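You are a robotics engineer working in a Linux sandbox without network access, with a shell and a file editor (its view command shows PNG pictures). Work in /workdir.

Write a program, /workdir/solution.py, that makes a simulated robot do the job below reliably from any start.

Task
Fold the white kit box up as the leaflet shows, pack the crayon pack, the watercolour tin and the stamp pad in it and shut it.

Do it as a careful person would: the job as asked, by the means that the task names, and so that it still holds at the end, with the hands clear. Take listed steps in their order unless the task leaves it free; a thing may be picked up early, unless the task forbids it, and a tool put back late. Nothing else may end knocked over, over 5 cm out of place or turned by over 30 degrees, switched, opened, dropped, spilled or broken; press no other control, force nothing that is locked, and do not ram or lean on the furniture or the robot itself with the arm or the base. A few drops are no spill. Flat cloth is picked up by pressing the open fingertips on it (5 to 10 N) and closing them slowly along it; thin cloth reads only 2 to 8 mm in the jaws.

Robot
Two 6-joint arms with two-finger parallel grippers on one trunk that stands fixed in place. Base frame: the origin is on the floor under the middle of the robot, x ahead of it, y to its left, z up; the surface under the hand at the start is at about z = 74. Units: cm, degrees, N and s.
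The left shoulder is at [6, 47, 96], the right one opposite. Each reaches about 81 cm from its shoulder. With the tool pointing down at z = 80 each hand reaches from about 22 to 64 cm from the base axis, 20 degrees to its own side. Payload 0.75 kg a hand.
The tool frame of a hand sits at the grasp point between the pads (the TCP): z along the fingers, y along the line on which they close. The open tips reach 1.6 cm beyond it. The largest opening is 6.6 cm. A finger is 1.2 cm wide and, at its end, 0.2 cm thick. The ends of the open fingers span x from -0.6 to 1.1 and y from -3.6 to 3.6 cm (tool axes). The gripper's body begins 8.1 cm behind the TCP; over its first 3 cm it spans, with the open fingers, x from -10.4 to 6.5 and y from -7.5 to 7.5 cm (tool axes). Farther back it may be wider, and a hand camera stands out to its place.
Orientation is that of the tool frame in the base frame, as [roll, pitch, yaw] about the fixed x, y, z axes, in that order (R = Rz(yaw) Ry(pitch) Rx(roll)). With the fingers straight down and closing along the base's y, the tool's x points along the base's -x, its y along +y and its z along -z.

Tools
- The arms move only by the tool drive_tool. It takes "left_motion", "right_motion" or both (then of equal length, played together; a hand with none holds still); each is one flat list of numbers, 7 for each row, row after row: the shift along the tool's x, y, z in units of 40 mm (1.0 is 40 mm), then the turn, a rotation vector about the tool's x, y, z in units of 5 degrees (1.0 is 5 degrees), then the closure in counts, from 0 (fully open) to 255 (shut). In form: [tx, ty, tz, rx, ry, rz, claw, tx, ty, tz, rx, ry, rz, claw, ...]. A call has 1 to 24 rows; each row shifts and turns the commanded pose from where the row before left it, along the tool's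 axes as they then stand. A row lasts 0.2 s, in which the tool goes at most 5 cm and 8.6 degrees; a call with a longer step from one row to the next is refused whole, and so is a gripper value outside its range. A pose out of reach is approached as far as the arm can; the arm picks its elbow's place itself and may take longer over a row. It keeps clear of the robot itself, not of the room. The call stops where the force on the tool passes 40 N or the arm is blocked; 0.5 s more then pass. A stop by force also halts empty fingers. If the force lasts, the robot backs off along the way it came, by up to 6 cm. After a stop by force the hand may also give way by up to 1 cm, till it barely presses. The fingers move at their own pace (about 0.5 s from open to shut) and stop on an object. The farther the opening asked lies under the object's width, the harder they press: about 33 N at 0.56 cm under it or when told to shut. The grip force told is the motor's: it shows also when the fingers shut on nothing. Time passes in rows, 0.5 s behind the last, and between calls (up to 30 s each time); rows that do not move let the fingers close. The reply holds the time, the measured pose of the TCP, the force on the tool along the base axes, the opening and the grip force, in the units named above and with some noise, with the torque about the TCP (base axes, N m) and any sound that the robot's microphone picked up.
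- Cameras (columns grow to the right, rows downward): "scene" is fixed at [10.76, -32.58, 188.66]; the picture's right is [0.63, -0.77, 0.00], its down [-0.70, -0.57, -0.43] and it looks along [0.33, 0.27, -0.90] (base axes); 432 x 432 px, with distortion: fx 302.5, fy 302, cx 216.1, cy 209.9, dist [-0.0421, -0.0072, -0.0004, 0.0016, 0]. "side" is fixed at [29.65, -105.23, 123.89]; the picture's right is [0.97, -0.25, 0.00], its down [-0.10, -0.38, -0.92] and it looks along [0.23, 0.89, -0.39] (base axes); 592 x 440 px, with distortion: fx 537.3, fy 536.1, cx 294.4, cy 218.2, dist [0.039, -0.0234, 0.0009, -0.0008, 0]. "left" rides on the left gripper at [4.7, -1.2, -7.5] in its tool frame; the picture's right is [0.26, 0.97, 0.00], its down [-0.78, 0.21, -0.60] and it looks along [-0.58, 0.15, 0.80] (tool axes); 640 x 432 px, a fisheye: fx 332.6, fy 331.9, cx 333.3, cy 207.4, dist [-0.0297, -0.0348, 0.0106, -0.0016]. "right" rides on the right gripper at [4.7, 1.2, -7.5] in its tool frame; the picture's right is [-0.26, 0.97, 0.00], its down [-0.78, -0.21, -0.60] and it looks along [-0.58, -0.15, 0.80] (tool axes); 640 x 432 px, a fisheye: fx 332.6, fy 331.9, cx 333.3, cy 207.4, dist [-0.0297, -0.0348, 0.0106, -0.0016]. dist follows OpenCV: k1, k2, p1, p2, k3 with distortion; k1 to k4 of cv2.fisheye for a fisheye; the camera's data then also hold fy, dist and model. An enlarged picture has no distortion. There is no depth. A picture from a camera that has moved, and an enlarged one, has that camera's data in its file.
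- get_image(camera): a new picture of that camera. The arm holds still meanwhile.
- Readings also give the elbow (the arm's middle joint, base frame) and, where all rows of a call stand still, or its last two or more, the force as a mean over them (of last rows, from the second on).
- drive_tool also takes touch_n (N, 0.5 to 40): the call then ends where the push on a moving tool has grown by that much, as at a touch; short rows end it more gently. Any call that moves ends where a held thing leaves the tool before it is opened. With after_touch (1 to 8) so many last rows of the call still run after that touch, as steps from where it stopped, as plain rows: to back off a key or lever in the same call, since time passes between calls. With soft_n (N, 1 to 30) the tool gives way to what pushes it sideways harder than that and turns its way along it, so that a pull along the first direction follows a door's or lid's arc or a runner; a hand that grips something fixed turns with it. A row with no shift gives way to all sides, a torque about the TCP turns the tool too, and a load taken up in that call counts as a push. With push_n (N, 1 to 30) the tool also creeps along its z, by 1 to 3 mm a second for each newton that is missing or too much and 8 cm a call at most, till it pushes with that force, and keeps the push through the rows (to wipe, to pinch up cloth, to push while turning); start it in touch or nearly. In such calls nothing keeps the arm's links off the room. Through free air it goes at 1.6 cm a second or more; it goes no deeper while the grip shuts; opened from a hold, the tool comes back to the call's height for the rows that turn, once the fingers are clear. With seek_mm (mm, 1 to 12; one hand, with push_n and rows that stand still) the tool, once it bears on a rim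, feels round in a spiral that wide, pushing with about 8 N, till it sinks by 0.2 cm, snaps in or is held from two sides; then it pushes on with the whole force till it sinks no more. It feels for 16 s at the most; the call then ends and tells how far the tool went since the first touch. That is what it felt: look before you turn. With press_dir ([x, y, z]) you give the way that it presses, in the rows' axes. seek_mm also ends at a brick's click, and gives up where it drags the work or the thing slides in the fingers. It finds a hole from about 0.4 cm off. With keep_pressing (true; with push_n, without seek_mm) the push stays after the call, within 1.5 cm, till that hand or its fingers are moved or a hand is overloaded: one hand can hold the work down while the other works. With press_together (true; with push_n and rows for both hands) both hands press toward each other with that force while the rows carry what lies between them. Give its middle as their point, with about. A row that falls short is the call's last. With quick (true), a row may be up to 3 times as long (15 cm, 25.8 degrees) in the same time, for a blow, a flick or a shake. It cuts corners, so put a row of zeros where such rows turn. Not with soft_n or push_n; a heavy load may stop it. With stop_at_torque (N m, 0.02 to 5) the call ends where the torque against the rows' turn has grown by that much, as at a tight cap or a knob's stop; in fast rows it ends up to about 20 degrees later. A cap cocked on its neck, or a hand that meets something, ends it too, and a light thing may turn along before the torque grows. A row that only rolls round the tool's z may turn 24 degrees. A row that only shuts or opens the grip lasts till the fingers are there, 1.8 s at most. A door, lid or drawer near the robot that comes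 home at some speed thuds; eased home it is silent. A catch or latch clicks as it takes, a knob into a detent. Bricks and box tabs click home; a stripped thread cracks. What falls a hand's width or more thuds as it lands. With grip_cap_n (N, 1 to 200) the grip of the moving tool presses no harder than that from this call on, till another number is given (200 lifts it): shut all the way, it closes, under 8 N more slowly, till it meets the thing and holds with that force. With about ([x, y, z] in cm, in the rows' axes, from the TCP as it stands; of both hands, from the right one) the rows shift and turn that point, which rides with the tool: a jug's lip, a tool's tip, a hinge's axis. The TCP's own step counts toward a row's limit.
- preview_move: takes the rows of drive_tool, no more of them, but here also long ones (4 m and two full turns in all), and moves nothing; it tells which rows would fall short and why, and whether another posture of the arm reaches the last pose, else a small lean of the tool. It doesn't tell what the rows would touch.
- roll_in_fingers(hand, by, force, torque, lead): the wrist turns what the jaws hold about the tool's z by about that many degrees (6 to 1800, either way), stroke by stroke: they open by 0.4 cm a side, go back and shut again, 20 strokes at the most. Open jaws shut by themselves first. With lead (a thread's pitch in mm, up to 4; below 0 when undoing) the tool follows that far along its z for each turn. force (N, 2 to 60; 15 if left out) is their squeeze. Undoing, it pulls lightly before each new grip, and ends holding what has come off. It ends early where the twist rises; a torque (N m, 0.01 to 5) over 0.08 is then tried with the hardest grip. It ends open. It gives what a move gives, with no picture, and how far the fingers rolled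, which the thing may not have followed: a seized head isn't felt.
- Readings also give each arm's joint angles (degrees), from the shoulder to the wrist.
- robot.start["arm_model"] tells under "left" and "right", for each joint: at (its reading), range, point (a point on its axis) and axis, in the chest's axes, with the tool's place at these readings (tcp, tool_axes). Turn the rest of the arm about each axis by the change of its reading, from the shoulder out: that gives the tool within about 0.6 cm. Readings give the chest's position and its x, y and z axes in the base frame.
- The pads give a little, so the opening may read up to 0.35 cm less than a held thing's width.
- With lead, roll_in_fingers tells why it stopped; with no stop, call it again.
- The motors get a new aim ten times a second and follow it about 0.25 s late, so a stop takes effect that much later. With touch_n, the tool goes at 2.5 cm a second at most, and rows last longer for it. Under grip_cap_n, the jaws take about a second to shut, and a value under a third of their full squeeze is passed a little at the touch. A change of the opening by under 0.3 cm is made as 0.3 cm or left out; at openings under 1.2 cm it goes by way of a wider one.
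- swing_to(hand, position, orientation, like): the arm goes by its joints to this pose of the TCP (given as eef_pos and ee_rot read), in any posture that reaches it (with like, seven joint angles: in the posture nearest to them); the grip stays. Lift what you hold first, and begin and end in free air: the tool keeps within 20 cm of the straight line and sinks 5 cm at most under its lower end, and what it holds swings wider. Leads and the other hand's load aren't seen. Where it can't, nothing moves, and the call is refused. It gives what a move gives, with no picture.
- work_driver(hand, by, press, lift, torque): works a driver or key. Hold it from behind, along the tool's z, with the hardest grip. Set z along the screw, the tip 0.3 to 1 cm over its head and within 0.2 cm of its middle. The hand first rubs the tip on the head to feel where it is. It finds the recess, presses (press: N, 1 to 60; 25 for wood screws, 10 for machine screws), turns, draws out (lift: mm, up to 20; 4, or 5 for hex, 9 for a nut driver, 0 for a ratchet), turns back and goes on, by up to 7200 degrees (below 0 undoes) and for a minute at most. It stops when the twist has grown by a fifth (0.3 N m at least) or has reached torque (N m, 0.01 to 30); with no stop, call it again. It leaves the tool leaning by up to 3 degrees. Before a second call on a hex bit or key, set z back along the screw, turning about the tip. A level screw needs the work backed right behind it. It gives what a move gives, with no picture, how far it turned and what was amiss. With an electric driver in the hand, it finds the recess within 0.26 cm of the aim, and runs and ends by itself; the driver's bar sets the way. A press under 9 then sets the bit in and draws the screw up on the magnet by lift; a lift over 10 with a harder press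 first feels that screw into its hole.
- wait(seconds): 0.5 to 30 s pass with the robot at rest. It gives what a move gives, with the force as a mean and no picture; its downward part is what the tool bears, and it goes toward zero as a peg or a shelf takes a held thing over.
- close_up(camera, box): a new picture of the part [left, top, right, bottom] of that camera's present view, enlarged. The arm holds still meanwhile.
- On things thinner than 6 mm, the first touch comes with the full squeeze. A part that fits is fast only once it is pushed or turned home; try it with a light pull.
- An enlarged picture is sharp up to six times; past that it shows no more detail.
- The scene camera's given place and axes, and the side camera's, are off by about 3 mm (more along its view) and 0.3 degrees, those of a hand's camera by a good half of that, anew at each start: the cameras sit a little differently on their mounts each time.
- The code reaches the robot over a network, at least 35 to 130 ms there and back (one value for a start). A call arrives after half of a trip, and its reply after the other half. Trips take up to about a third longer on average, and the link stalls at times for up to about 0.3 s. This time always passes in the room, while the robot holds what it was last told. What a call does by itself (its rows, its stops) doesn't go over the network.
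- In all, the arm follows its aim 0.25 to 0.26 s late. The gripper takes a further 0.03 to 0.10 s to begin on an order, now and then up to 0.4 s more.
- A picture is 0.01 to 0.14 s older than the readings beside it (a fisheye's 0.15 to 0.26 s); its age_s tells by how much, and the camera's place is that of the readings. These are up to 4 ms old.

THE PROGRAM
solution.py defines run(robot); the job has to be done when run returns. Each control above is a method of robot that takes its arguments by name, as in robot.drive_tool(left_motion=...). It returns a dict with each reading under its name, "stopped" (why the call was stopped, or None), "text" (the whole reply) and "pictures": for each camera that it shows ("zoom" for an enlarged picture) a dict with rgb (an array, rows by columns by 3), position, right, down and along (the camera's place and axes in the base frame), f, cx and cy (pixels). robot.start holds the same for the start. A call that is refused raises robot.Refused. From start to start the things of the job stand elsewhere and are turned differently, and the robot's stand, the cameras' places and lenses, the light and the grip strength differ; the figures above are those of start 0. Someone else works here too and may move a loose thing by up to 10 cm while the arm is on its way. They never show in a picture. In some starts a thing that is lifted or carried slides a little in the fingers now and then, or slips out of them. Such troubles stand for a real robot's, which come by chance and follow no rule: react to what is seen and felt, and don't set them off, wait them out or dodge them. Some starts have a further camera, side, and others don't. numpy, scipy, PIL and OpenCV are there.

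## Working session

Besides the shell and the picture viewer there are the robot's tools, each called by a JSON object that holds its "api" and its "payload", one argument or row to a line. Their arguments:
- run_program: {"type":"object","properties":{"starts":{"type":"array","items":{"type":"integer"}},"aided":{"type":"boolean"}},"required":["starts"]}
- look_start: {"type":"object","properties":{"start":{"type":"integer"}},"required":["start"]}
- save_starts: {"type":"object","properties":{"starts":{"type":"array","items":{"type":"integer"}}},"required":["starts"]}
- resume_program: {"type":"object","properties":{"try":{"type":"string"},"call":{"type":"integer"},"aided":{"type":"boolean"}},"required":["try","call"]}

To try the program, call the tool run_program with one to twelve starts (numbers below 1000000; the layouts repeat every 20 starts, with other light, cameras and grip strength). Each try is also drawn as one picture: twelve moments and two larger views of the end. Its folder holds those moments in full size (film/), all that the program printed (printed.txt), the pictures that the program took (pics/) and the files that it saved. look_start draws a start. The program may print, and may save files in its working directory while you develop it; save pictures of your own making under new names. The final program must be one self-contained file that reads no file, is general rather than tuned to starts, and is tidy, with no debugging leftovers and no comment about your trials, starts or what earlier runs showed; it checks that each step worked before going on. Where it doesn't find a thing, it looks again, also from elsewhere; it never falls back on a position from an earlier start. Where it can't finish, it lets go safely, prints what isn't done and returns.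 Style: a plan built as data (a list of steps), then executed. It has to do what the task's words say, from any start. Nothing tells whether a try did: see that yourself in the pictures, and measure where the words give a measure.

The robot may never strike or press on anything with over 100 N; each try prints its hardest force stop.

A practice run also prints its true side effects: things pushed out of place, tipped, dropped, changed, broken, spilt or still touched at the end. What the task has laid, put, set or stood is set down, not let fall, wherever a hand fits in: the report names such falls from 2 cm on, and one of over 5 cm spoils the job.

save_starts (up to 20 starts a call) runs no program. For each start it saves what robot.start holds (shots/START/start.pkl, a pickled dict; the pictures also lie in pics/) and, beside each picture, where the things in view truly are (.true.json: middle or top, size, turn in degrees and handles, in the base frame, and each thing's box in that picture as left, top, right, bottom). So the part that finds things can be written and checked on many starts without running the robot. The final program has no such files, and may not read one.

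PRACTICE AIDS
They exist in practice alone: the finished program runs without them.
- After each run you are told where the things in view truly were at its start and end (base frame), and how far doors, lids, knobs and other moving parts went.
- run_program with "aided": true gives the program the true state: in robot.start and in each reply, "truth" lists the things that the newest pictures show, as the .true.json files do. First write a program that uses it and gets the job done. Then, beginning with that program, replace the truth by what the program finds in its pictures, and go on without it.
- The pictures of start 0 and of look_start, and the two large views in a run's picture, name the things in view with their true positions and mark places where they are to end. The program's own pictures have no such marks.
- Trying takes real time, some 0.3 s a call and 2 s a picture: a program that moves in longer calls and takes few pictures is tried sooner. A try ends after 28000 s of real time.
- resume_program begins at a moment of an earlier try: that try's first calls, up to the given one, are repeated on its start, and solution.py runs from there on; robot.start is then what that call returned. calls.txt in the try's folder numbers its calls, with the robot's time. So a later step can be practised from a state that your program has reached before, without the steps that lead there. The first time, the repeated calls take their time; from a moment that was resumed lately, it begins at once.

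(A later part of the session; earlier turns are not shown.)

{"api": "run_program", "payload": {
  "starts": [27,28,32,21,24,26,29,33],
  "aided": true
}}

```text
start 27: the program ran to its end; ended at 1013 s after 813 calls; force stops 0; side effects: none; picture: runs/093_start27/film.png
truly, at the start (base frame, cm): white kit box middle [43.8, -3.2, 74.1], turned 164.0 degrees; crayon pack middle [42.0, 30.7, 75.4], turned -87.0 degrees; white kit box inside top [43.7, -3.4, 74.3], turned 164.0 degrees; watercolour tin middle [51.2, 30.8, 75.4], turned -92.0 degrees; stamp pad middle [60.4, 30.8, 75.5], turned -86.0 degrees; goods board middle [51.2, 30.8, 74.3], turned -90.0 degrees; white kit box right back ear middle [29.2, -10.2, 74.1], turned to 0.0 degrees (shut 90.0, open 0.0); white kit box right side middle [32.2, 0.1, 74.1], turned to 0.0 degrees (shut 90.0, open 0.0); white kit box back wall middle [40.8, -13.6, 74.1], turned to -0.0 degrees (shut 90.0, open 0.0); white kit box inner wall middle [48.4, 12.9, 74.1], turned to -0.0 degrees (shut 90.0, open 0.0); white kit box right lid wing middle [27.3, -20.8, 74.1], turned to 0.0 degrees (shut 90.0, open 0.0); white kit box right front ear middle [35.1, 10.5, 74.1], turned to -0.0 degrees (shut 90.0, open 0.0); white kit box wall top middle [47.6, 10.1, 74.1], turned to -0.0 degrees (shut 90.0, open 0.0); white kit box lid middle [37.9, -23.5, 74.1], turned to -0.0 degrees (shut 90.0, open 0.0); white kit box front wall middle [46.7, 7.2, 74.1], turned to -0.0 degrees (shut 90.0, open 0.0); white kit box left back ear middle [52.4, -16.9, 74.1], turned to 0.0 degrees (shut 90.0, open 0.0)
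truly, at the end (base frame, cm): white kit box middle [38.9, 2.8, 74.1], turned -178.0 degrees; crayon pack middle [35.2, 2.8, 75.1], turned -88.0 degrees; white kit box inside top [38.9, 2.6, 74.3], turned -178.0 degrees; watercolour tin middle [42.3, 3.0, 75.1], turned -87.0 degrees; stamp pad middle [38.8, 2.6, 76.9], turned -88.0 degrees; white kit box wall top middle [38.6, 10.6, 79.5], turned to 79.8 degrees (shut 90.0, open 0.0); white kit box right front ear middle [32.1, 10.4, 76.8], turned to 89.6 degrees (shut 90.0, open 0.0); white kit box front wall middle [38.6, 10.9, 76.8], turned to 89.6 degrees (shut 90.0, open 0.0); white kit box inner wall middle [38.6, 10.2, 77.0], turned to 99.3 degrees (shut 90.0, open 0.0); white kit box lid flap middle [38.6, 9.8, 76.6], turned to 85.4 degrees (shut 90.0, open 0.0); goods board middle [51.2, 30.7, 74.3], turned -90.0 degrees; white kit box left front ear middle [45.1, 10.8, 76.8], turned to 89.6 degrees (shut 90.0, open 0.0); white kit box lid middle [38.9, 2.1, 79.1], turned to 94.4 degrees (shut 90.0, open 0.0); white kit box right side middle [29.5, 2.4, 76.8], turned to 89.7 degrees (shut 90.0, open 0.0); white kit box right lid wing middle [30.2, 2.0, 77.1], turned to 97.2 degrees (shut 90.0, open 0.0); white kit box left lid wing middle [47.5, 2.6, 77.1], turned to 100.4 degrees (shut 90.0, open 0.0)
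truly, parts that move: white kit box right back ear turns from 90 (shut) to 0 (open) degrees: 0 at the start, -2.4 to 155.6 on the way, 90.4 at the end; white kit box right side turns from 90 (shut) to 0 (open) degrees: 0 at the start, 0 to 136.2 on the way, 89.7 at the end; white kit box back wall turns from 90 (shut) to 0 (open) degrees: -0 at the start, -1.1 to 89.5 on the way, 87.9 at the end; white kit box inner wall turns from 90 (shut) to 0 (open) degrees: -0 at the start, -0 to 127.9 on the way, 99.3 at the end; white kit box right lid wing turns from 90 (shut) to 0 (open) degrees: 0 at the start, 0 to 166 on the way, 97.2 at the end; white kit box right front ear turns from 90 (shut) to 0 (open) degrees: -0 at the start, -2.3 to 146.6 on the way, 89.6 at the end; white kit box wall top turns from 90 (shut) to 0 (open) degrees: -0 at the start, -0.4 to 81.1 on the way, 79.8 at the end; white kit box lid turns from 90 (shut) to 0 (open) degrees: -0 at the start, -3 to 94.4 on the way, 94.4 at the end
cameras ['scene', 'right', 'left', 'side']

start 28: the program ran to its end; ended at 1150 s after 905 calls; force stops 0; side effects: none; picture: runs/093_start28/film.png
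truly, at the start (base frame, cm): white kit box middle [39.3, -1.2, 74.1], turned -168.0 degrees; crayon pack middle [38.9, 32.7, 75.4], turned -89.0 degrees; white kit box inside top [39.3, -1.3, 74.3], turned -168.0 degrees; watercolour tin middle [48.1, 32.4, 75.4], turned -94.0 degrees; stamp pad middle [57.3, 32.1, 75.5], turned -88.0 degrees; goods board middle [48.1, 32.4, 74.3], turned -92.0 degrees; white kit box right side middle [27.5, -3.7, 74.1], turned to 0.0 degrees (shut 90.0, open 0.0); white kit box right front ear middle [25.3, 6.9, 74.1], turned to -0.0 degrees (shut 90.0, open 0.0); white kit box front wall middle [37.1, 9.4, 74.1], turned to -0.0 degrees (shut 90.0, open 0.0); white kit box right back ear middle [29.7, -14.2, 74.1], turned to 0.0 degrees (shut 90.0, open 0.0); white kit box wall top middle [36.4, 12.3, 74.1], turned to -0.0 degrees (shut 90.0, open 0.0); white kit box inner wall middle [35.8, 15.2, 74.1], turned to -0.0 degrees (shut 90.0, open 0.0); white kit box back wall middle [41.5, -11.8, 74.1], turned to -0.0 degrees (shut 90.0, open 0.0); white kit box left side middle [51.1, 1.3, 74.1], turned to 0.0 degrees (shut 90.0, open 0.0); white kit box left front ear middle [48.9, 11.8, 74.1], turned to -0.0 degrees (shut 90.0, open 0.0); white kit box right lid wing middle [32.9, -24.4, 74.1], turned to 0.0 degrees (shut 90.0, open 0.0)
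truly, at the end (base frame, cm): white kit box middle [38.4, 2.4, 74.1], turned -178.0 degrees; crayon pack middle [34.9, 2.7, 75.1], turned -88.0 degrees; white kit box inside top [38.4, 2.3, 74.3], turned -178.0 degrees; watercolour tin middle [42.1, 2.6, 75.1], turned -87.0 degrees; stamp pad middle [38.8, 2.5, 76.9], turned -88.0 degrees; white kit box wall top middle [38.1, 10.3, 79.5], turned to 78.9 degrees (shut 90.0, open 0.0); white kit box front wall middle [38.1, 10.6, 76.8], turned to 89.6 degrees (shut 90.0, open 0.0); white kit box inner wall middle [38.1, 9.9, 77.0], turned to 100.2 degrees (shut 90.0, open 0.0); goods board middle [48.0, 32.4, 74.3], turned -92.0 degrees; white kit box lid flap middle [38.1, 9.5, 76.6], turned to 85.2 degrees (shut 90.0, open 0.0); white kit box left front ear middle [44.6, 10.5, 76.8], turned to 89.6 degrees (shut 90.0, open 0.0); white kit box lid middle [38.5, 1.7, 79.1], turned to 94.6 degrees (shut 90.0, open 0.0); white kit box right side middle [29.0, 2.1, 76.8], turned to 90.0 degrees (shut 90.0, open 0.0); white kit box right lid wing middle [29.9, 1.6, 77.1], turned to 101.4 degrees (shut 90.0, open 0.0); white kit box left lid wing middle [47.0, 2.4, 77.1], turned to 100.8 degrees (shut 90.0, open 0.0); white kit box left side middle [47.8, 2.8, 76.8], turned to 89.7 degrees (shut 90.0, open 0.0)
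truly, parts that move: white kit box right side turns from 90 (shut) to 0 (open) degrees: 0 at the start, 0 to 137.1 on the way, 90 at the end; white kit box right front ear turns from 90 (shut) to 0 (open) degrees: -0 at the start, -3.6 to 148.4 on the way, 89.6 at the end; white kit box front wall turns from 90 (shut) to 0 (open) degrees: -0 at the start, -1.6 to 90.6 on the way, 89.6 at the end; white kit box right back ear turns from 90 (shut) to 0 (open) degrees: 0 at the start, -3.7 to 157.8 on the way, 89.6 at the end; white kit box wall top turns from 90 (shut) to 0 (open) degrees: -0 at the start, -1.2 to 80.8 on the way, 78.9 at the end; white kit box inner wall turns from 90 (shut) to 0 (open) degrees: -0 at the start, -0 to 134.4 on the way, 100.2 at the end; white kit box back wall turns from 90 (shut) to 0 (open) degrees: -0 at the start, -1.2 to 88.7 on the way, 87.8 at the end; white kit box left side turns from 90 (shut) to 0 (open) degrees: 0 at the start, 0 to 135.5 on the way, 89.7 at the end
cameras ['scene', 'right', 'left', 'side']

start 32: the program ran to its end; ended at 1026 s after 819 calls; force stops 0; side effects: none; picture: runs/093_start32/film.png
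truly, at the start (base frame, cm): white kit box middle [37.9, -1.3, 74.1], turned 174.0 degrees; crayon pack middle [34.8, 30.7, 75.4], turned -74.0 degrees; white kit box inside top [37.9, -1.5, 74.3], turned 174.0 degrees; watercolour tin middle [43.7, 32.9, 75.4], turned -79.0 degrees; stamp pad middle [52.7, 35.0, 75.5], turned -73.0 degrees; white kit box right side middle [25.9, 0.0, 74.1], turned to -0.0 degrees (shut 90.0, open 0.0); white kit box right back ear middle [24.8, -10.7, 74.1], turned to 0.0 degrees (shut 90.0, open 0.0); white kit box right front ear middle [27.1, 10.6, 74.1], turned to -0.0 degrees (shut 90.0, open 0.0); white kit box back wall middle [36.8, -12.1, 74.1], turned to -0.0 degrees (shut 90.0, open 0.0); white kit box front wall middle [39.0, 9.4, 74.1], turned to -0.0 degrees (shut 90.0, open 0.0); white kit box wall top middle [39.4, 12.4, 74.1], turned to -0.0 degrees (shut 90.0, open 0.0); goods board middle [43.7, 32.9, 74.3], turned -77.0 degrees; white kit box inner wall middle [39.7, 15.3, 74.1], turned to -0.0 degrees (shut 90.0, open 0.0); white kit box right lid wing middle [24.7, -21.5, 74.1], turned to 0.0 degrees (shut 90.0, open 0.0); white kit box left side middle [49.9, -2.6, 74.1], turned to 0.0 degrees (shut 90.0, open 0.0); white kit box lid middle [35.7, -22.3, 74.1], turned to -0.0 degrees (shut 90.0, open 0.0)
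truly, at the end (base frame, cm): white kit box middle [39.3, 2.4, 74.1], turned -179.0 degrees; crayon pack middle [35.6, 2.4, 75.1], turned -89.0 degrees; white kit box inside top [39.3, 2.3, 74.3], turned -179.0 degrees; watercolour tin middle [42.6, 2.6, 75.1], turned -90.0 degrees; stamp pad middle [38.9, 2.4, 76.9], turned -90.0 degrees; goods board middle [43.8, 32.9, 74.3], turned -77.0 degrees; white kit box wall top middle [39.2, 10.3, 79.5], turned to 79.0 degrees (shut 90.0, open 0.0); white kit box right front ear middle [32.7, 10.2, 76.8], turned to 89.6 degrees (shut 90.0, open 0.0); white kit box front wall middle [39.2, 10.6, 76.8], turned to 89.6 degrees (shut 90.0, open 0.0); white kit box inner wall middle [39.2, 9.9, 77.0], turned to 100.0 degrees (shut 90.0, open 0.0); white kit box lid flap middle [39.2, 9.5, 76.6], turned to 85.3 degrees (shut 90.0, open 0.0); white kit box left front ear middle [45.7, 10.4, 76.8], turned to 89.6 degrees (shut 90.0, open 0.0); white kit box right side middle [29.9, 2.4, 76.8], turned to 89.7 degrees (shut 90.0, open 0.0); white kit box right lid wing middle [30.6, 1.9, 77.1], turned to 98.8 degrees (shut 90.0, open 0.0); white kit box lid middle [39.3, 1.8, 79.1], turned to 94.5 degrees (shut 90.0, open 0.0); white kit box left lid wing middle [47.9, 2.1, 77.1], turned to 98.3 degrees (shut 90.0, open 0.0)
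truly, parts that move: white kit box right side turns from 90 (shut) to 0 (open) degrees: -0 at the start, -0 to 135 on the way, 89.7 at the end; white kit box right back ear turns from 90 (shut) to 0 (open) degrees: 0 at the start, -1.2 to 156.6 on the way, 90.3 at the end; white kit box right front ear turns from 90 (shut) to 0 (open) degrees: -0 at the start, -0.9 to 145.7 on the way, 89.6 at the end; white kit box back wall turns from 90 (shut) to 0 (open) degrees: -0 at the start, -1.6 to 88.7 on the way, 87.9 at the end; white kit box front wall turns from 90 (shut) to 0 (open) degrees: -0 at the start, -1.3 to 90.6 on the way, 89.6 at the end; white kit box wall top turns from 90 (shut) to 0 (open) degrees: -0 at the start, -0.9 to 80.7 on the way, 79 at the end; white kit box inner wall turns from 90 (shut) to 0 (open) degrees: -0 at the start, -0 to 127.1 on the way, 100 at the end; white kit box right lid wing turns from 90 (shut) to 0 (open) degrees: 0 at the start, 0 to 172 on the way, 98.8 at the end
cameras ['scene', 'right', 'left', 'side']

start 21: the program ran to its end; ended at 1030 s after 767 calls; force stops 0; side effects: none; picture: runs/093_start21/film.png
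truly, at the start (base frame, cm): white kit box middle [45.2, -5.1, 74.1], turned 179.0 degrees; crayon pack middle [36.2, 35.4, 75.4], turned -98.0 degrees; white kit box inside top [45.2, -5.3, 74.3], turned 179.0 degrees; watercolour tin middle [45.2, 33.6, 75.4], turned -103.0 degrees; stamp pad middle [54.2, 31.8, 75.5], turned -97.0 degrees; white kit box right side middle [33.2, -4.9, 74.1], turned to 0.0 degrees (shut 90.0, open 0.0); white kit box right front ear middle [33.4, 5.8, 74.1], turned to -0.0 degrees (shut 90.0, open 0.0); white kit box right back ear middle [33.0, -15.7, 74.1], turned to 0.0 degrees (shut 90.0, open 0.0); white kit box front wall middle [45.4, 5.7, 74.1], turned to -0.0 degrees (shut 90.0, open 0.0); white kit box back wall middle [45.1, -16.0, 74.1], turned to -0.0 degrees (shut 90.0, open 0.0); white kit box wall top middle [45.5, 8.7, 74.1], turned to -0.0 degrees (shut 90.0, open 0.0); white kit box inner wall middle [45.5, 11.6, 74.1], turned to -0.0 degrees (shut 90.0, open 0.0); white kit box right lid wing middle [33.9, -26.4, 74.1], turned to 0.0 degrees (shut 90.0, open 0.0); goods board middle [45.2, 33.6, 74.3], turned -101.0 degrees; white kit box lid middle [44.9, -26.3, 74.1], turned to -0.0 degrees (shut 90.0, open 0.0); white kit box left side middle [57.3, -5.3, 74.1], turned to 0.0 degrees (shut 90.0, open 0.0)
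truly, at the end (base frame, cm): white kit box middle [37.7, 2.8, 74.1], turned -176.0 degrees; crayon pack middle [34.2, 2.4, 75.1], turned -86.0 degrees; white kit box inside top [37.7, 2.6, 74.3], turned -176.0 degrees; watercolour tin middle [41.0, 2.7, 75.1], turned -86.0 degrees; stamp pad middle [37.2, 2.6, 76.9], turned -85.0 degrees; white kit box wall top middle [37.2, 10.6, 79.5], turned to 79.8 degrees (shut 90.0, open 0.0); white kit box right front ear middle [30.7, 10.1, 76.8], turned to 89.6 degrees (shut 90.0, open 0.0); white kit box front wall middle [37.1, 10.9, 76.8], turned to 89.6 degrees (shut 90.0, open 0.0); goods board middle [45.2, 33.6, 74.3], turned -101.0 degrees; white kit box inner wall middle [37.2, 10.2, 77.0], turned to 99.4 degrees (shut 90.0, open 0.0); white kit box lid flap middle [37.2, 9.8, 76.7], turned to 85.9 degrees (shut 90.0, open 0.0); white kit box left front ear middle [43.6, 11.0, 76.8], turned to 89.6 degrees (shut 90.0, open 0.0); white kit box lid middle [37.7, 2.1, 79.2], turned to 94.0 degrees (shut 90.0, open 0.0); white kit box right side middle [28.3, 2.1, 76.8], turned to 89.8 degrees (shut 90.0, open 0.0); white kit box right lid wing middle [29.2, 1.8, 77.1], turned to 101.4 degrees (shut 90.0, open 0.0); white kit box left lid wing middle [46.2, 2.9, 77.1], turned to 101.2 degrees (shut 90.0, open 0.0)
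truly, parts that move: white kit box right side turns from 90 (shut) to 0 (open) degrees: 0 at the start, 0 to 136 on the way, 89.8 at the end; white kit box right front ear turns from 90 (shut) to 0 (open) degrees: -0 at the start, -2.1 to 147.6 on the way, 89.6 at the end; white kit box right back ear turns from 90 (shut) to 0 (open) degrees: 0 at the start, -2.2 to 157.5 on the way, 90 at the end; white kit box front wall turns from 90 (shut) to 0 (open) degrees: -0 at the start, -1.8 to 90.5 on the way, 89.6 at the end; white kit box back wall turns from 90 (shut) to 0 (open) degrees: -0 at the start, -1.5 to 90.5 on the way, 88.2 at the end; white kit box wall top turns from 90 (shut) to 0 (open) degrees: -0 at the start, -1.5 to 80.9 on the way, 79.8 at the end; white kit box inner wall turns from 90 (shut) to 0 (open) degrees: -0 at the start, -0 to 128.4 on the way, 99.4 at the end; white kit box right lid wing turns from 90 (shut) to 0 (open) degrees: 0 at the start, 0 to 172 on the way, 101.4 at the end
cameras ['scene', 'right', 'left']

start 24: the program ran to its end; ended at 983 s after 756 calls; force stops 0; side effects: none; picture: runs/093_start24/film.png
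truly, at the start (base frame, cm): white kit box middle [39.1, -1.5, 74.1], turned -159.0 degrees; crayon pack middle [36.7, 34.2, 75.4], turned -100.0 degrees; white kit box inside top [39.1, -1.6, 74.3], turned -159.0 degrees; watercolour tin middle [45.7, 32.1, 75.4], turned -105.0 degrees; stamp pad middle [54.6, 29.9, 75.5], turned -99.0 degrees; white kit box right front ear middle [24.0, 4.3, 74.1], turned to -0.0 degrees (shut 90.0, open 0.0); white kit box right side middle [27.8, -5.8, 74.1], turned to 0.0 degrees (shut 90.0, open 0.0); white kit box front wall middle [35.2, 8.6, 74.1], turned to -0.0 degrees (shut 90.0, open 0.0); white kit box wall top middle [34.2, 11.4, 74.1], turned to -0.0 degrees (shut 90.0, open 0.0); white kit box inner wall middle [33.1, 14.2, 74.1], turned to -0.0 degrees (shut 90.0, open 0.0); white kit box right back ear middle [31.6, -15.8, 74.1], turned to 0.0 degrees (shut 90.0, open 0.0); white kit box back wall middle [42.9, -11.6, 74.1], turned to -0.0 degrees (shut 90.0, open 0.0); white kit box left front ear middle [46.5, 12.9, 74.1], turned to -0.0 degrees (shut 90.0, open 0.0); white kit box left side middle [50.3, 2.8, 74.1], turned to 0.0 degrees (shut 90.0, open 0.0); goods board middle [45.7, 32.1, 74.3], turned -103.0 degrees; white kit box left back ear middle [54.2, -7.2, 74.1], turned to 0.0 degrees (shut 90.0, open 0.0)
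truly, at the end (base frame, cm): white kit box middle [39.1, 2.1, 74.1], turned -178.0 degrees; crayon pack middle [35.3, 2.3, 75.1], turned -87.0 degrees; white kit box inside top [39.1, 2.0, 74.3], turned -178.0 degrees; watercolour tin middle [42.8, 2.5, 75.1], turned -85.0 degrees; stamp pad middle [38.9, 2.3, 76.9], turned -86.0 degrees; white kit box wall top middle [38.8, 10.0, 79.5], turned to 79.2 degrees (shut 90.0, open 0.0); goods board middle [45.7, 32.1, 74.3], turned -103.0 degrees; white kit box right front ear middle [32.3, 9.7, 76.8], turned to 89.6 degrees (shut 90.0, open 0.0); white kit box front wall middle [38.8, 10.3, 76.8], turned to 89.6 degrees (shut 90.0, open 0.0); white kit box inner wall middle [38.8, 9.6, 77.0], turned to 99.9 degrees (shut 90.0, open 0.0); white kit box lid flap middle [38.8, 9.1, 76.7], turned to 85.5 degrees (shut 90.0, open 0.0); white kit box left front ear middle [45.2, 10.2, 76.8], turned to 89.6 degrees (shut 90.0, open 0.0); white kit box lid middle [39.1, 1.4, 79.2], turned to 94.4 degrees (shut 90.0, open 0.0); white kit box right side middle [29.7, 1.8, 76.8], turned to 89.8 degrees (shut 90.0, open 0.0); white kit box right lid wing middle [30.5, 1.3, 77.1], turned to 100.9 degrees (shut 90.0, open 0.0); white kit box left lid wing middle [47.6, 2.0, 77.1], turned to 101.1 degrees (shut 90.0, open 0.0)
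truly, parts that move: white kit box right front ear turns from 90 (shut) to 0 (open) degrees: -0 at the start, -1.6 to 147.8 on the way, 89.6 at the end; white kit box right side turns from 90 (shut) to 0 (open) degrees: 0 at the start, 0 to 135.7 on the way, 89.8 at the end; white kit box front wall turns from 90 (shut) to 0 (open) degrees: -0 at the start, -0.8 to 90.6 on the way, 89.6 at the end; white kit box wall top turns from 90 (shut) to 0 (open) degrees: -0 at the start, -1.3 to 81.1 on the way, 79.2 at the end; white kit box inner wall turns from 90 (shut) to 0 (open) degrees: -0 at the start, -0 to 128.8 on the way, 99.9 at the end; white kit box right back ear turns from 90 (shut) to 0 (open) degrees: 0 at the start, -1.7 to 157.2 on the way, 89.6 at the end; white kit box back wall turns from 90 (shut) to 0 (open) degrees: -0 at the start, -1.5 to 90.5 on the way, 87.8 at the end; white kit box left front ear turns from 90 (shut) to 0 (open) degrees: -0 at the start, -2.9 to 147.5 on the way, 89.6 at the end
cameras ['scene', 'right', 'left']

start 26: the program ran to its end; ended at 1069 s after 842 calls; force stops 0; side effects: none; picture: runs/093_start26/film.png
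truly, at the start (base frame, cm): white kit box middle [40.8, -1.6, 74.1], turned 168.0 degrees; crayon pack middle [32.2, 35.3, 75.4], turned -93.0 degrees; white kit box inside top [40.7, -1.7, 74.3], turned 168.0 degrees; watercolour tin middle [41.4, 34.2, 75.4], turned -98.0 degrees; stamp pad middle [50.5, 33.2, 75.5], turned -92.0 degrees; goods board middle [41.4, 34.2, 74.3], turned -96.0 degrees; white kit box right side middle [29.0, 1.0, 74.1], turned to 0.0 degrees (shut 90.0, open 0.0); white kit box right back ear middle [26.7, -9.5, 74.1], turned to 0.0 degrees (shut 90.0, open 0.0); white kit box right front ear middle [31.3, 11.5, 74.1], turned to -0.0 degrees (shut 90.0, open 0.0); white kit box inner wall middle [44.3, 14.8, 74.1], turned to -0.0 degrees (shut 90.0, open 0.0); white kit box back wall middle [38.4, -12.1, 74.1], turned to -0.0 degrees (shut 90.0, open 0.0); white kit box front wall middle [43.1, 9.0, 74.1], turned to -0.0 degrees (shut 90.0, open 0.0); white kit box wall top middle [43.7, 11.9, 74.1], turned to -0.0 degrees (shut 90.0, open 0.0); white kit box right lid wing middle [25.4, -20.2, 74.1], turned to 0.0 degrees (shut 90.0, open 0.0); white kit box lid middle [36.2, -22.2, 74.1], turned to -0.0 degrees (shut 90.0, open 0.0); white kit box left side middle [52.5, -4.2, 74.1], turned to 0.0 degrees (shut 90.0, open 0.0)
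truly, at the end (base frame, cm): white kit box middle [39.0, 2.0, 74.1], turned -180.0 degrees; crayon pack middle [35.2, 2.2, 75.1], turned -90.0 degrees; white kit box inside top [39.0, 1.9, 74.3], turned -180.0 degrees; watercolour tin middle [42.2, 1.8, 75.1], turned -89.0 degrees; stamp pad middle [38.7, 2.1, 76.9], turned -88.0 degrees; goods board middle [41.4, 34.2, 74.3], turned -96.0 degrees; white kit box wall top middle [38.9, 9.9, 79.5], turned to 79.6 degrees (shut 90.0, open 0.0); white kit box right front ear middle [32.4, 9.8, 76.8], turned to 89.6 degrees (shut 90.0, open 0.0); white kit box front wall middle [38.9, 10.2, 76.8], turned to 89.6 degrees (shut 90.0, open 0.0); white kit box inner wall middle [38.9, 9.5, 77.0], turned to 99.5 degrees (shut 90.0, open 0.0); white kit box lid flap middle [38.9, 9.0, 76.7], turned to 85.5 degrees (shut 90.0, open 0.0); white kit box left front ear middle [45.4, 9.9, 76.8], turned to 89.6 degrees (shut 90.0, open 0.0); white kit box right side middle [29.5, 2.0, 76.8], turned to 89.6 degrees (shut 90.0, open 0.0); white kit box lid middle [39.0, 1.3, 79.2], turned to 94.3 degrees (shut 90.0, open 0.0); white kit box right lid wing middle [30.4, 1.5, 77.1], turned to 101.1 degrees (shut 90.0, open 0.0); white kit box left lid wing middle [47.5, 1.6, 77.1], turned to 101.1 degrees (shut 90.0, open 0.0)
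truly, parts that move: white kit box right side turns from 90 (shut) to 0 (open) degrees: 0 at the start, 0 to 135.8 on the way, 89.6 at the end; white kit box right back ear turns from 90 (shut) to 0 (open) degrees: 0 at the start, -2.6 to 157.3 on the way, 89.8 at the end; white kit box right front ear turns from 90 (shut) to 0 (open) degrees: -0 at the start, -1.8 to 148.8 on the way, 89.6 at the end; white kit box inner wall turns from 90 (shut) to 0 (open) degrees: -0 at the start, -0 to 131.4 on the way, 99.5 at the end; white kit box back wall turns from 90 (shut) to 0 (open) degrees: -0 at the start, -1.4 to 90.5 on the way, 87.8 at the end; white kit box front wall turns from 90 (shut) to 0 (open) degrees: -0 at the start, -0.7 to 90.5 on the way, 89.6 at the end; white kit box wall top turns from 90 (shut) to 0 (open) degrees: -0 at the start, -0.6 to 80.9 on the way, 79.6 at the end; white kit box right lid wing turns from 90 (shut) to 0 (open) degrees: 0 at the start, 0 to 172 on the way, 101.1 at the end
cameras ['scene', 'right', 'left']

start 29: the program ran to its end; ended at 1154 s after 875 calls; force stops 0; side effects: none; picture: runs/093_start29/film.png
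truly, at the start (base frame, cm): white kit box middle [44.3, -3.9, 74.1], turned 152.0 degrees; crayon pack middle [41.2, 30.7, 75.4], turned -85.0 degrees; white kit box inside top [44.2, -4.0, 74.3], turned 152.0 degrees; watercolour tin middle [50.4, 31.0, 75.4], turned -90.0 degrees; stamp pad middle [59.6, 31.4, 75.5], turned -84.0 degrees; white kit box right back ear middle [28.6, -7.6, 74.1], turned to 0.0 degrees (shut 90.0, open 0.0); white kit box right side middle [33.7, 1.9, 74.1], turned to 0.0 degrees (shut 90.0, open 0.0); white kit box right lid wing middle [24.4, -17.5, 74.1], turned to 0.0 degrees (shut 90.0, open 0.0); white kit box back wall middle [39.1, -13.4, 74.1], turned to -0.0 degrees (shut 90.0, open 0.0); white kit box lid middle [34.2, -22.4, 74.1], turned to 0.0 degrees (shut 90.0, open 0.0); white kit box right front ear middle [38.8, 11.3, 74.1], turned to -0.0 degrees (shut 90.0, open 0.0); white kit box front wall middle [49.4, 5.7, 74.1], turned to -0.0 degrees (shut 90.0, open 0.0); white kit box left back ear middle [49.8, -19.0, 74.1], turned to 0.0 degrees (shut 90.0, open 0.0); white kit box lid flap middle [29.5, -31.1, 74.1], turned to 0.0 degrees (shut 90.0, open 0.0); white kit box wall top middle [50.8, 8.3, 74.1], turned to -0.0 degrees (shut 90.0, open 0.0); white kit box left side middle [54.9, -9.6, 74.1], turned to 0.0 degrees (shut 90.0, open 0.0)
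truly, at the end (base frame, cm): white kit box middle [38.8, 2.4, 74.1], turned -178.0 degrees; crayon pack middle [35.5, 2.4, 75.1], turned -87.0 degrees; white kit box inside top [38.8, 2.2, 74.3], turned -178.0 degrees; watercolour tin middle [42.5, 2.5, 75.1], turned -88.0 degrees; stamp pad middle [38.2, 2.4, 76.9], turned -87.0 degrees; white kit box wall top middle [38.5, 10.2, 79.5], turned to 79.1 degrees (shut 90.0, open 0.0); white kit box right front ear middle [32.0, 10.0, 76.8], turned to 89.6 degrees (shut 90.0, open 0.0); white kit box front wall middle [38.5, 10.6, 76.8], turned to 89.6 degrees (shut 90.0, open 0.0); white kit box inner wall middle [38.5, 9.9, 77.0], turned to 100.0 degrees (shut 90.0, open 0.0); white kit box lid flap middle [38.5, 9.4, 76.6], turned to 85.2 degrees (shut 90.0, open 0.0); goods board middle [50.4, 31.0, 74.3], turned -88.0 degrees; white kit box left front ear middle [44.9, 10.5, 76.8], turned to 89.6 degrees (shut 90.0, open 0.0); white kit box lid middle [38.8, 1.7, 79.1], turned to 94.6 degrees (shut 90.0, open 0.0); white kit box right side middle [29.4, 2.0, 76.8], turned to 89.7 degrees (shut 90.0, open 0.0); white kit box right lid wing middle [30.2, 1.6, 77.1], turned to 99.3 degrees (shut 90.0, open 0.0); white kit box left lid wing middle [47.4, 2.3, 77.1], turned to 100.8 degrees (shut 90.0, open 0.0)
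truly, parts that move: white kit box right back ear turns from 90 (shut) to 0 (open) degrees: 0 at the start, -1.8 to 156.6 on the way, 89.9 at the end; white kit box right side turns from 90 (shut) to 0 (open) degrees: 0 at the start, 0 to 135.7 on the way, 89.7 at the end; white kit box right lid wing turns from 90 (shut) to 0 (open) degrees: 0 at the start, 0 to 172 on the way, 99.3 at the end; white kit box back wall turns from 90 (shut) to 0 (open) degrees: -0 at the start, -1.8 to 89.3 on the way, 87.8 at the end; white kit box lid turns from 90 (shut) to 0 (open) degrees: 0 at the start, -3 to 94.6 on the way, 94.6 at the end; white kit box right front ear turns from 90 (shut) to 0 (open) degrees: -0 at the start, -1.6 to 146.1 on the way, 89.6 at the end; white kit box front wall turns from 90 (shut) to 0 (open) degrees: -0 at the start, -2.4 to 90.6 on the way, 89.6 at the end; white kit box left back ear turns from 90 (shut) to 0 (open) degrees: 0 at the start, -2.3 to 158.8 on the way, 89.5 at the end
cameras ['scene', 'right', 'left']

start 33: the program ran to its end; ended at 1121 s after 873 calls; force stops 0; side effects: none; picture: runs/093_start33/film.png
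truly, at the start (base frame, cm): white kit box middle [39.9, -0.3, 74.1], turned -152.0 degrees; crayon pack middle [37.3, 30.4, 75.4], turned -79.0 degrees; white kit box inside top [40.0, -0.5, 74.3], turned -152.0 degrees; watercolour tin middle [46.4, 31.6, 75.4], turned -84.0 degrees; stamp pad middle [55.5, 32.9, 75.5], turned -78.0 degrees; white kit box right side middle [29.2, -5.9, 74.1], turned to 0.0 degrees (shut 90.0, open 0.0); goods board middle [46.4, 31.6, 74.3], turned -82.0 degrees; white kit box right front ear middle [24.2, 3.6, 74.1], turned to -0.0 degrees (shut 90.0, open 0.0); white kit box inner wall middle [32.1, 14.5, 74.1], turned to -0.0 degrees (shut 90.0, open 0.0); white kit box right back ear middle [34.3, -15.4, 74.1], turned to 0.0 degrees (shut 90.0, open 0.0); white kit box front wall middle [34.8, 9.3, 74.1], turned to -0.0 degrees (shut 90.0, open 0.0); white kit box wall top middle [33.4, 11.9, 74.1], turned to -0.0 degrees (shut 90.0, open 0.0); white kit box back wall middle [45.0, -9.9, 74.1], turned to -0.0 degrees (shut 90.0, open 0.0); white kit box left front ear middle [45.5, 14.8, 74.1], turned to -0.0 degrees (shut 90.0, open 0.0); white kit box right lid wing middle [40.2, -24.4, 74.1], turned to 0.0 degrees (shut 90.0, open 0.0); white kit box left side middle [50.6, 5.3, 74.1], turned to 0.0 degrees (shut 90.0, open 0.0)
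truly, at the end (base frame, cm): white kit box middle [40.2, 1.1, 74.1], turned -180.0 degrees; crayon pack middle [36.6, 1.3, 75.1], turned -90.0 degrees; white kit box inside top [40.2, 1.0, 74.3], turned -180.0 degrees; watercolour tin middle [43.7, 1.3, 75.1], turned -89.0 degrees; stamp pad middle [39.9, 1.2, 76.9], turned -89.0 degrees; goods board middle [46.4, 31.6, 74.3], turned -82.0 degrees; white kit box wall top middle [40.2, 9.0, 79.5], turned to 79.5 degrees (shut 90.0, open 0.0); white kit box right front ear middle [33.7, 8.9, 76.8], turned to 89.6 degrees (shut 90.0, open 0.0); white kit box front wall middle [40.2, 9.3, 76.8], turned to 89.6 degrees (shut 90.0, open 0.0); white kit box inner wall middle [40.2, 8.6, 77.0], turned to 99.6 degrees (shut 90.0, open 0.0); white kit box lid flap middle [40.2, 8.1, 76.6], turned to 85.3 degrees (shut 90.0, open 0.0); white kit box left front ear middle [46.6, 9.0, 76.8], turned to 89.6 degrees (shut 90.0, open 0.0); white kit box right side middle [30.8, 1.1, 76.8], turned to 89.7 degrees (shut 90.0, open 0.0); white kit box right lid wing middle [31.6, 0.6, 77.1], turned to 100.9 degrees (shut 90.0, open 0.0); white kit box lid middle [40.2, 0.4, 79.1], turned to 94.5 degrees (shut 90.0, open 0.0); white kit box left lid wing middle [48.8, 0.7, 77.1], turned to 101.3 degrees (shut 90.0, open 0.0)
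truly, parts that move: white kit box right side turns from 90 (shut) to 0 (open) degrees: 0 at the start, 0 to 134.8 on the way, 89.7 at the end; white kit box right front ear turns from 90 (shut) to 0 (open) degrees: -0 at the start, -0.7 to 147.6 on the way, 89.6 at the end; white kit box inner wall turns from 90 (shut) to 0 (open) degrees: -0 at the start, -0 to 128.3 on the way, 99.6 at the end; white kit box right back ear turns from 90 (shut) to 0 (open) degrees: 0 at the start, -1.2 to 155.7 on the way, 89.8 at the end; white kit box front wall turns from 90 (shut) to 0 (open) degrees: -0 at the start, -2.1 to 90.5 on the way, 89.6 at the end; white kit box wall top turns from 90 (shut) to 0 (open) degrees: -0 at the start, -1.6 to 80.8 on the way, 79.5 at the end; white kit box back wall turns from 90 (shut) to 0 (open) degrees: -0 at the start, -2 to 88.9 on the way, 87.8 at the end; white kit box left front ear turns from 90 (shut) to 0 (open) degrees: -0 at the start, -1.6 to 146.5 on the way, 89.6 at the end
cameras ['scene', 'right', 'left']
```

```bash
cd /workdir; cp -r src tmp/src_093; for s in 27 28 32 21 24 26 29 33; do echo "-- $s"; grep -v "^\[\|^==\|^  ~\|held thing left\|click, click\|^END" runs/093_start$s/out.txt | cut -c1-170; done; for s in 27 28 32 21 26 33; do grep "~.* go" runs/093_start$s/out.txt | sed -n 2,8p | sed 's/NW=.*FBE=[0-9]*//' | awk '{printf "%s %s %s | ", $4,$5,$NF}'; echo; done
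```

```text
-- 27
-- 28
roll the inner wall over: the inner wall does not go down
-- 32
-- 21
  [61] TXT left hand out of reach, approached as far as the arm can: row 5 (row 5: the arm would meet the robot's body; short by 1.2 cm and 1.0 degrees)
  [62] TXT left hand out of reach, approached as far as the arm can: row 1 (row 1: the arm would meet the robot's body; short by 0.4 cm and 3.0 degrees)
  [63] TXT left hand out of reach, approached as far as the arm can: row 1 (row 1: the arm would meet the robot's body; short by 0.7 cm and 2.0 degrees)
  [64] TXT left hand out of reach, approached as far as the arm can: row 1 (row 1: the arm would meet the robot's body; short by 0.9 cm and 2.0 degrees)
-- 24
-- 26
roll the inner wall over: the jaws do not get down over the inner wall
-- 29
roll the inner wall over: the jaws do not get down over the inner wall
-- 33
  [57] TXT left hand out of reach, approached as far as the arm can: row 5 (row 5: the arm would meet the robot's body; short by 1.3 cm and 1.0 degrees)
crease the inner wall as a handle: a pose is out of reach
  [105] TXT left hand out of reach, approached as far as the arm can: row 5 (row 5: the arm would meet the robot's body; short by 0.8 cm and 1.0 degrees)
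  [106] TXT left hand out of reach, approached as far as the arm can: row 1 (row 1: the arm would meet the robot's body; short by 0.6 cm and 4.0 degrees)
  [107] TXT left hand out of reach, approached as far as the arm can: row 1 (row 1: the arm would meet the robot's body; short by 0.7 cm and 3.0 degrees)
  [108] TXT left hand out of reach, approached as far as the arm can: row 1 (row 1: the arm would meet the robot's body; short by 0.8 cm and 2.0 degrees)
crease the inner wall as a handle: the left hand does not hold the inner panel
letting go: a way is beyond the left arm's joints
lid=50 flap=105 6.] | lid=73 flap=106 3.] | lid=79 flap=100 4.] | lid=82 flap=96 -3.] | lid=84 flap=93 2.] | lid=89 flap=90 3.] | lid=94 flap=86 8.] | 
lid=58 flap=108 5.] | lid=77 flap=100 3.] | lid=82 flap=96 4.] | lid=86 flap=92 -5.] | lid=86 flap=92 1.] | lid=91 flap=88 5.] | lid=95 flap=85 11.] | 
lid=52 flap=102 6.] | lid=75 flap=97 4.] | lid=81 flap=95 4.] | lid=84 flap=92 -4.] | lid=85 flap=92 2.] | lid=90 flap=90 4.] | lid=95 flap=85 6.] | 
lid=52 flap=98 2.] | lid=70 flap=102 4.] | lid=76 flap=102 4.] | lid=80 flap=101 -4.] | lid=81 flap=93 2.] | lid=87 flap=91 4.] | lid=90 flap=90 4.] | 
lid=56 flap=90 3.] | lid=73 flap=91 3.] | lid=78 flap=93 4.] | lid=80 flap=93 -4.] | lid=82 flap=93 2.] | lid=88 flap=91 6.] | lid=93 flap=87 3.] | 
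lid=55 flap=84 5.] | lid=73 flap=90 3.] | lid=77 flap=91 5.] | lid=79 flap=93 -3.] | lid=82 flap=93 1.] | lid=86 flap=92 4.] | lid=93 flap=87 4.] | 
```

```bash
cd /workdir; cat src/a_geometry.py; sed -n 150,200p src/b_box.py
```

```text
"""Fold the kit box, pack the three goods in it and shut it.

Lengths are in cm, angles in degrees, forces in N. The file holds, in this order: the geometry
of the robot and of the box, the vision, the arm control, the steps and the plan.
"""
import itertools
import re
from collections import namedtuple
from functools import lru_cache

import cv2
import numpy as np
from scipy.spatial import ConvexHull
from scipy.spatial.transform import Rotation


class Setback(Exception):
    """A step did not go as planned; the hands let go and it is tried afresh."""


# ---------------------------------------------------------------- basic geometry

X, Y, Z = np.eye(3)
TABLE = 74.0
LEFT, RIGHT = HANDS = ("left", "right")


def unit(vector):
    return np.asarray(vector, float) / np.linalg.norm(vector)


def from_rotvec(radians):
    return cv2.Rodrigues(np.asarray(radians, float))[0]


def to_rotvec(matrix):
    return Rotation.from_matrix(matrix).as_rotvec()


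def rot(axis, degrees):
    return from_rotvec(unit(axis) * np.radians(degrees))


def wrap(degrees):
    return (degrees + 180) % 360 - 180


def angle_between(first, second):
    return np.degrees(np.linalg.norm(to_rotvec(first.T @ second)))


def corners(xs, ys, zs):
    return np.array(list(itertools.product(xs, ys, zs)), float)


def along(start, end, spacing):
    """Points from start to end, both included, at most `spacing` apart."""
    return np.linspace(start, end, int(np.linalg.norm(np.subtract(end, start)) / spacing) + 2)


# ---------------------------------------------------------------- the robot

OPEN = 6.6
TIP = np.array([0.3, 0.0, 1.6])
SHOULDER = {LEFT: np.array([6.0, 47.0, 96.0]), RIGHT: np.array([6.0, -47.0, 96.0])}
MIRROR = {LEFT: -1, RIGHT: 1}
UPPER_ARM, ELBOW_BEND, FOREARM, HAND = 30.594, 11.31, 30.0, 20.0
JOINT_MIN = np.array([-175, -104, 2, -175, -105, -175])
JOINT_MAX = np.array([175, 70, 178, 175, 126, 175])
FINGER = np.vstack([corners([-0.2, 0.85], [0, 0.2], [1.6]), corners([-2.6, 1.9], [0, 1.9], [-3.2]),
                    corners([3.1], [0.4, 2.7], [-5.0, -6.5]), corners([-3.7], [0, 2.7], [-6.5, -8.2]),
                    corners([1.5], [0, 2.7], [-8.2])])


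class Pose(namedtuple("Pose", "p R opening")):
    """Place and axes of a tool, and the opening of its jaws."""

    @property
    def tip(self):
        return self.p + self.R @ TIP

    def shifted(self, by):
        return self._replace(p=self.p + by)

    def backed(self, distance):
        return self.shifted(-distance * self.R[:, 2])

    def opened(self, opening):
        return self._replace(opening=opening)

    def toward(self, other, share):
        turn = from_rotvec(to_rotvec(self.R.T @ other.R) * share)
        return Pose(self.p + (other.p - self.p) * share, self.R @ turn,
                    self.opening + (other.opening - self.opening) * share)


def tool_at(point, axes, opening=0.0, spot=TIP):
    """The pose that puts a spot of the tool, by default the fingertips' middle, at a point."""
    return Pose(np.asarray(point, float) - axes @ spot, axes, opening)


def tool_axes(pointing, closing):
    z = unit(pointing)
    y = unit(closing - z * (closing @ z))
    return np.column_stack([np.cross(y, z), y, z])


def aim(heading, dip, roll=0):
    """Axes of a tool pointing `dip` below a heading; at roll 0 its jaws close level."""
    return rot(Z, heading) @ rot(Y, 90 + dip) @ rot(Z, roll)


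def forward(hand, q):
    """TCP, tool axes, wrist and elbow at the six joint angles q."""
    sign = MIRROR[hand]
    waist = rot(Z, sign * q[0])
    elbow = SHOULDER[hand] + waist @ rot(Y, q[1] + ELBOW_BEND)[:, 2] * UPPER_ARM
    forearm = waist @ rot(Y, q[1] + q[2])
    wrist = elbow + forearm[:, 2] * FOREARM
    axes = forearm @ rot(Z, sign * q[3]) @ rot(Y, q[4]) @ rot(Z, sign * q[5])
    return wrist + axes[:, 2] * HAND, axes, wrist, elbow


def postures(hand, pose):
    """The two sets of joint angles that give a pose (none beyond reach), limits not heeded."""
    sign = MIRROR[hand]
    wrist = pose.p - pose.R[:, 2] * HAND - SHOULDER[hand]
    cosine = (wrist @ wrist - UPPER_ARM ** 2 - FOREARM ** 2) / (2 * UPPER_ARM * FOREARM)
    if cosine > 1:
        return []
    bend = np.arccos(cosine)
    lean = (np.arctan2(np.hypot(wrist[0], wrist[1]), wrist[2])
            - np.arctan2(FOREARM * np.sin(bend), UPPER_ARM + FOREARM * np.cos(bend)))
    heading, lean, bend = np.degrees([np.arctan2(wrist[1], wrist[0]), lean, bend])
    m = (rot(Z, heading) @ rot(Y, lean + bend)).T @ pose.R
    roll, pitch, spin = np.degrees([np.arctan2(m[1, 2], m[0, 2]), np.arccos(np.clip(m[2, 2], -1, 1)),
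                                    np.arctan2(m[2, 1], -m[2, 0])])
    arm = [sign * heading, lean - ELBOW_BEND, bend + ELBOW_BEND]
    return [np.array(arm + [sign * roll, pitch, sign * spin]),
            np.array(arm + [wrap(sign * roll + 180), -pitch, wrap(sign * spin + 180)])]


def follow(hand, way, q):
    """Joint angles along a way that is begun near q, or None where it is out of reach."""
    track = []
    for pose in way:
        choices = [q + wrap(choice - q) for choice in postures(hand, pose) if choice[4] * q[4] > 0]
        if not choices:
            return None
        q = choices[0]
        track.append(q)
    return np.array(track)


def jacobian(hand, q):
    """Metres that the TCP goes for each radian of each joint."""
    here = forward(hand, q)[0]
    return np.column_stack([forward(hand, q + step)[0] - here for step in np.eye(6) * 0.01]) / np.radians(1)


Solid = namedtuple("Solid", "planes points")


def solid(vertices):
    hull = ConvexHull(vertices)
    edges = {tuple(sorted(pair)) for face in hull.simplices for pair in itertools.combinations(face, 2)}
    points = np.vstack([along(vertices[a], vertices[b], 1.2) for a, b in edges])
    return Solid(np.unique(hull.equations.round(4), axis=0), np.unique(points.round(1), axis=0))


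@lru_cache(maxsize=None)
def hand_solids(hand, opening):
    """Convex parts of a hand in its tool frame: the two fingers, then the body and the cameras."""
    finger = FINGER + [0, opening / 2, 0]
    camera = 1.2 * MIRROR[hand]
    return [solid(part) for part in (
        finger, finger * [1, -1, 1],
        corners([-3.2, 1.6], [-7.5, 7.5], [-7.2, -10.6]),
        corners([-3.2, 3.2], [-3.0, 3.0], [-10.6, -23.0]),
        corners([-11.2, -6.3], [-2.2, 2.2], [-9.8, -14.0]),
        corners([3.9, 6.4], [camera - 1.1, camera + 1.1], [-7.2, -9.6]))]


WHOLE_HAND, BODY_ONLY = slice(None), slice(2, None)


def hand_points(hand, pose, parts=WHOLE_HAND):
    solids = hand_solids(hand, round(pose.opening * 4) / 4)[parts]
    return np.vstack([part.points for part in solids]) @ pose.R.T + pose.p


def hand_gap(hand, pose, points, parts=WHOLE_HAND):
    """About how far the nearest of some points is from a hand; negative inside it."""
    local = (points - pose.p) @ pose.R
    return min((local @ part.planes[:, :3].T + part.planes[:, 3]).max(1).min()
               for part in hand_solids(hand, round(pose.opening * 4) / 4)[parts])


def forearm_points(hand, pose):
    choices = postures(hand, pose)
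    return along(*forward(hand, choices[0])[2:], 3.0) if choices else pose.p[None]


def arms_gap(poses):
    """Room between the two arms."""
    gaps = []
    for hand, other in (HANDS, HANDS[::-1]):
        gaps.append(hand_gap(hand, poses[hand], hand_points(other, poses[other])))
        gaps.append(hand_gap(hand, poses[hand], forearm_points(other, poses[other])) - 3.0)
    return min(gaps)


# Lower and upper corners of the space that hands and box stay out of: the robot's stand, and
# the back and the left end of the table, where other things are kept.
STAND = ([-40, -70, 81.5], [18, 70, 83.3])
BACK_OF_TABLE = [([64, -18, 70], [95, 22, 85]), ([64, -60, 70], [95, -17, 98])]
LEFT_END = ([26, 21, 70], [66, 45, 76.6])
KEEP_OUT = [STAND, *BACK_OF_TABLE, LEFT_END]


def room_gap(points, zones=KEEP_OUT):
    return min(np.maximum(low - points, points - high).max(1).min() for low, high in zones)
                     [other.angles[name] - angle for name, angle in self.angles.items()]]

    def toward(self, other, share):
        return self.changed(self.change_to(other) * share)

    def until(self, other, count):
        """The states that lead from this one to another."""
        return [self.toward(other, (i + 1) / count) for i in range(count)]


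FLAT = Box([0, 0, TABLE + CARD / 2], np.eye(3))


def tipped_back(box, degrees):
    """The tray turned up about the back crease, while the back wall and the lid stay where they are."""
    return box.folded(back=box.angles["back"] + degrees).turned(box.direction(1, 0), degrees, box(0, -8.15))


# ---------------------------------------------------------------- the goods

Goods = namedtuple("Goods", "name size hue")
CRAYONS = Goods("crayon pack", (9.6, 5.2, 1.6), 50)
TIN = Goods("watercolour tin", (11.2, 5.0, 1.7), 220)
PAD = Goods("stamp pad", (7.8, 5.2, 1.8), 356)


@lru_cache(maxsize=None)
def block(goods):
    """One of the goods as a shut box at the origin, with its length along u."""
    u, v, height = goods.size[0] / 2, goods.size[1] / 2, goods.size[2]
    panels = {"base": Panel(None, (0, 0), (1, 0), mirrored([(u, -v), (u, v)]))}
    for s in (-1, 1):
        panels[f"side {s}"] = Panel("base", (0, s * v), (s, 0), mirrored([(u, s * v), (u, s * (v + height))]))
        panels[f"end {s}"] = Panel("base", (s * u, 0), (0, -s), [(s * a, b) for b, a in mirrored([(v, u), (v, u + height)])])
    panels["top"] = Panel("side 1", (0, v + height), (1, 0), mirrored([(u, v + height), (u, 3 * v + height)]))
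    return Box([0, 0, 0], np.eye(3), dict.fromkeys(list(panels)[1:], 90.0), Shape(panels, 0))
```

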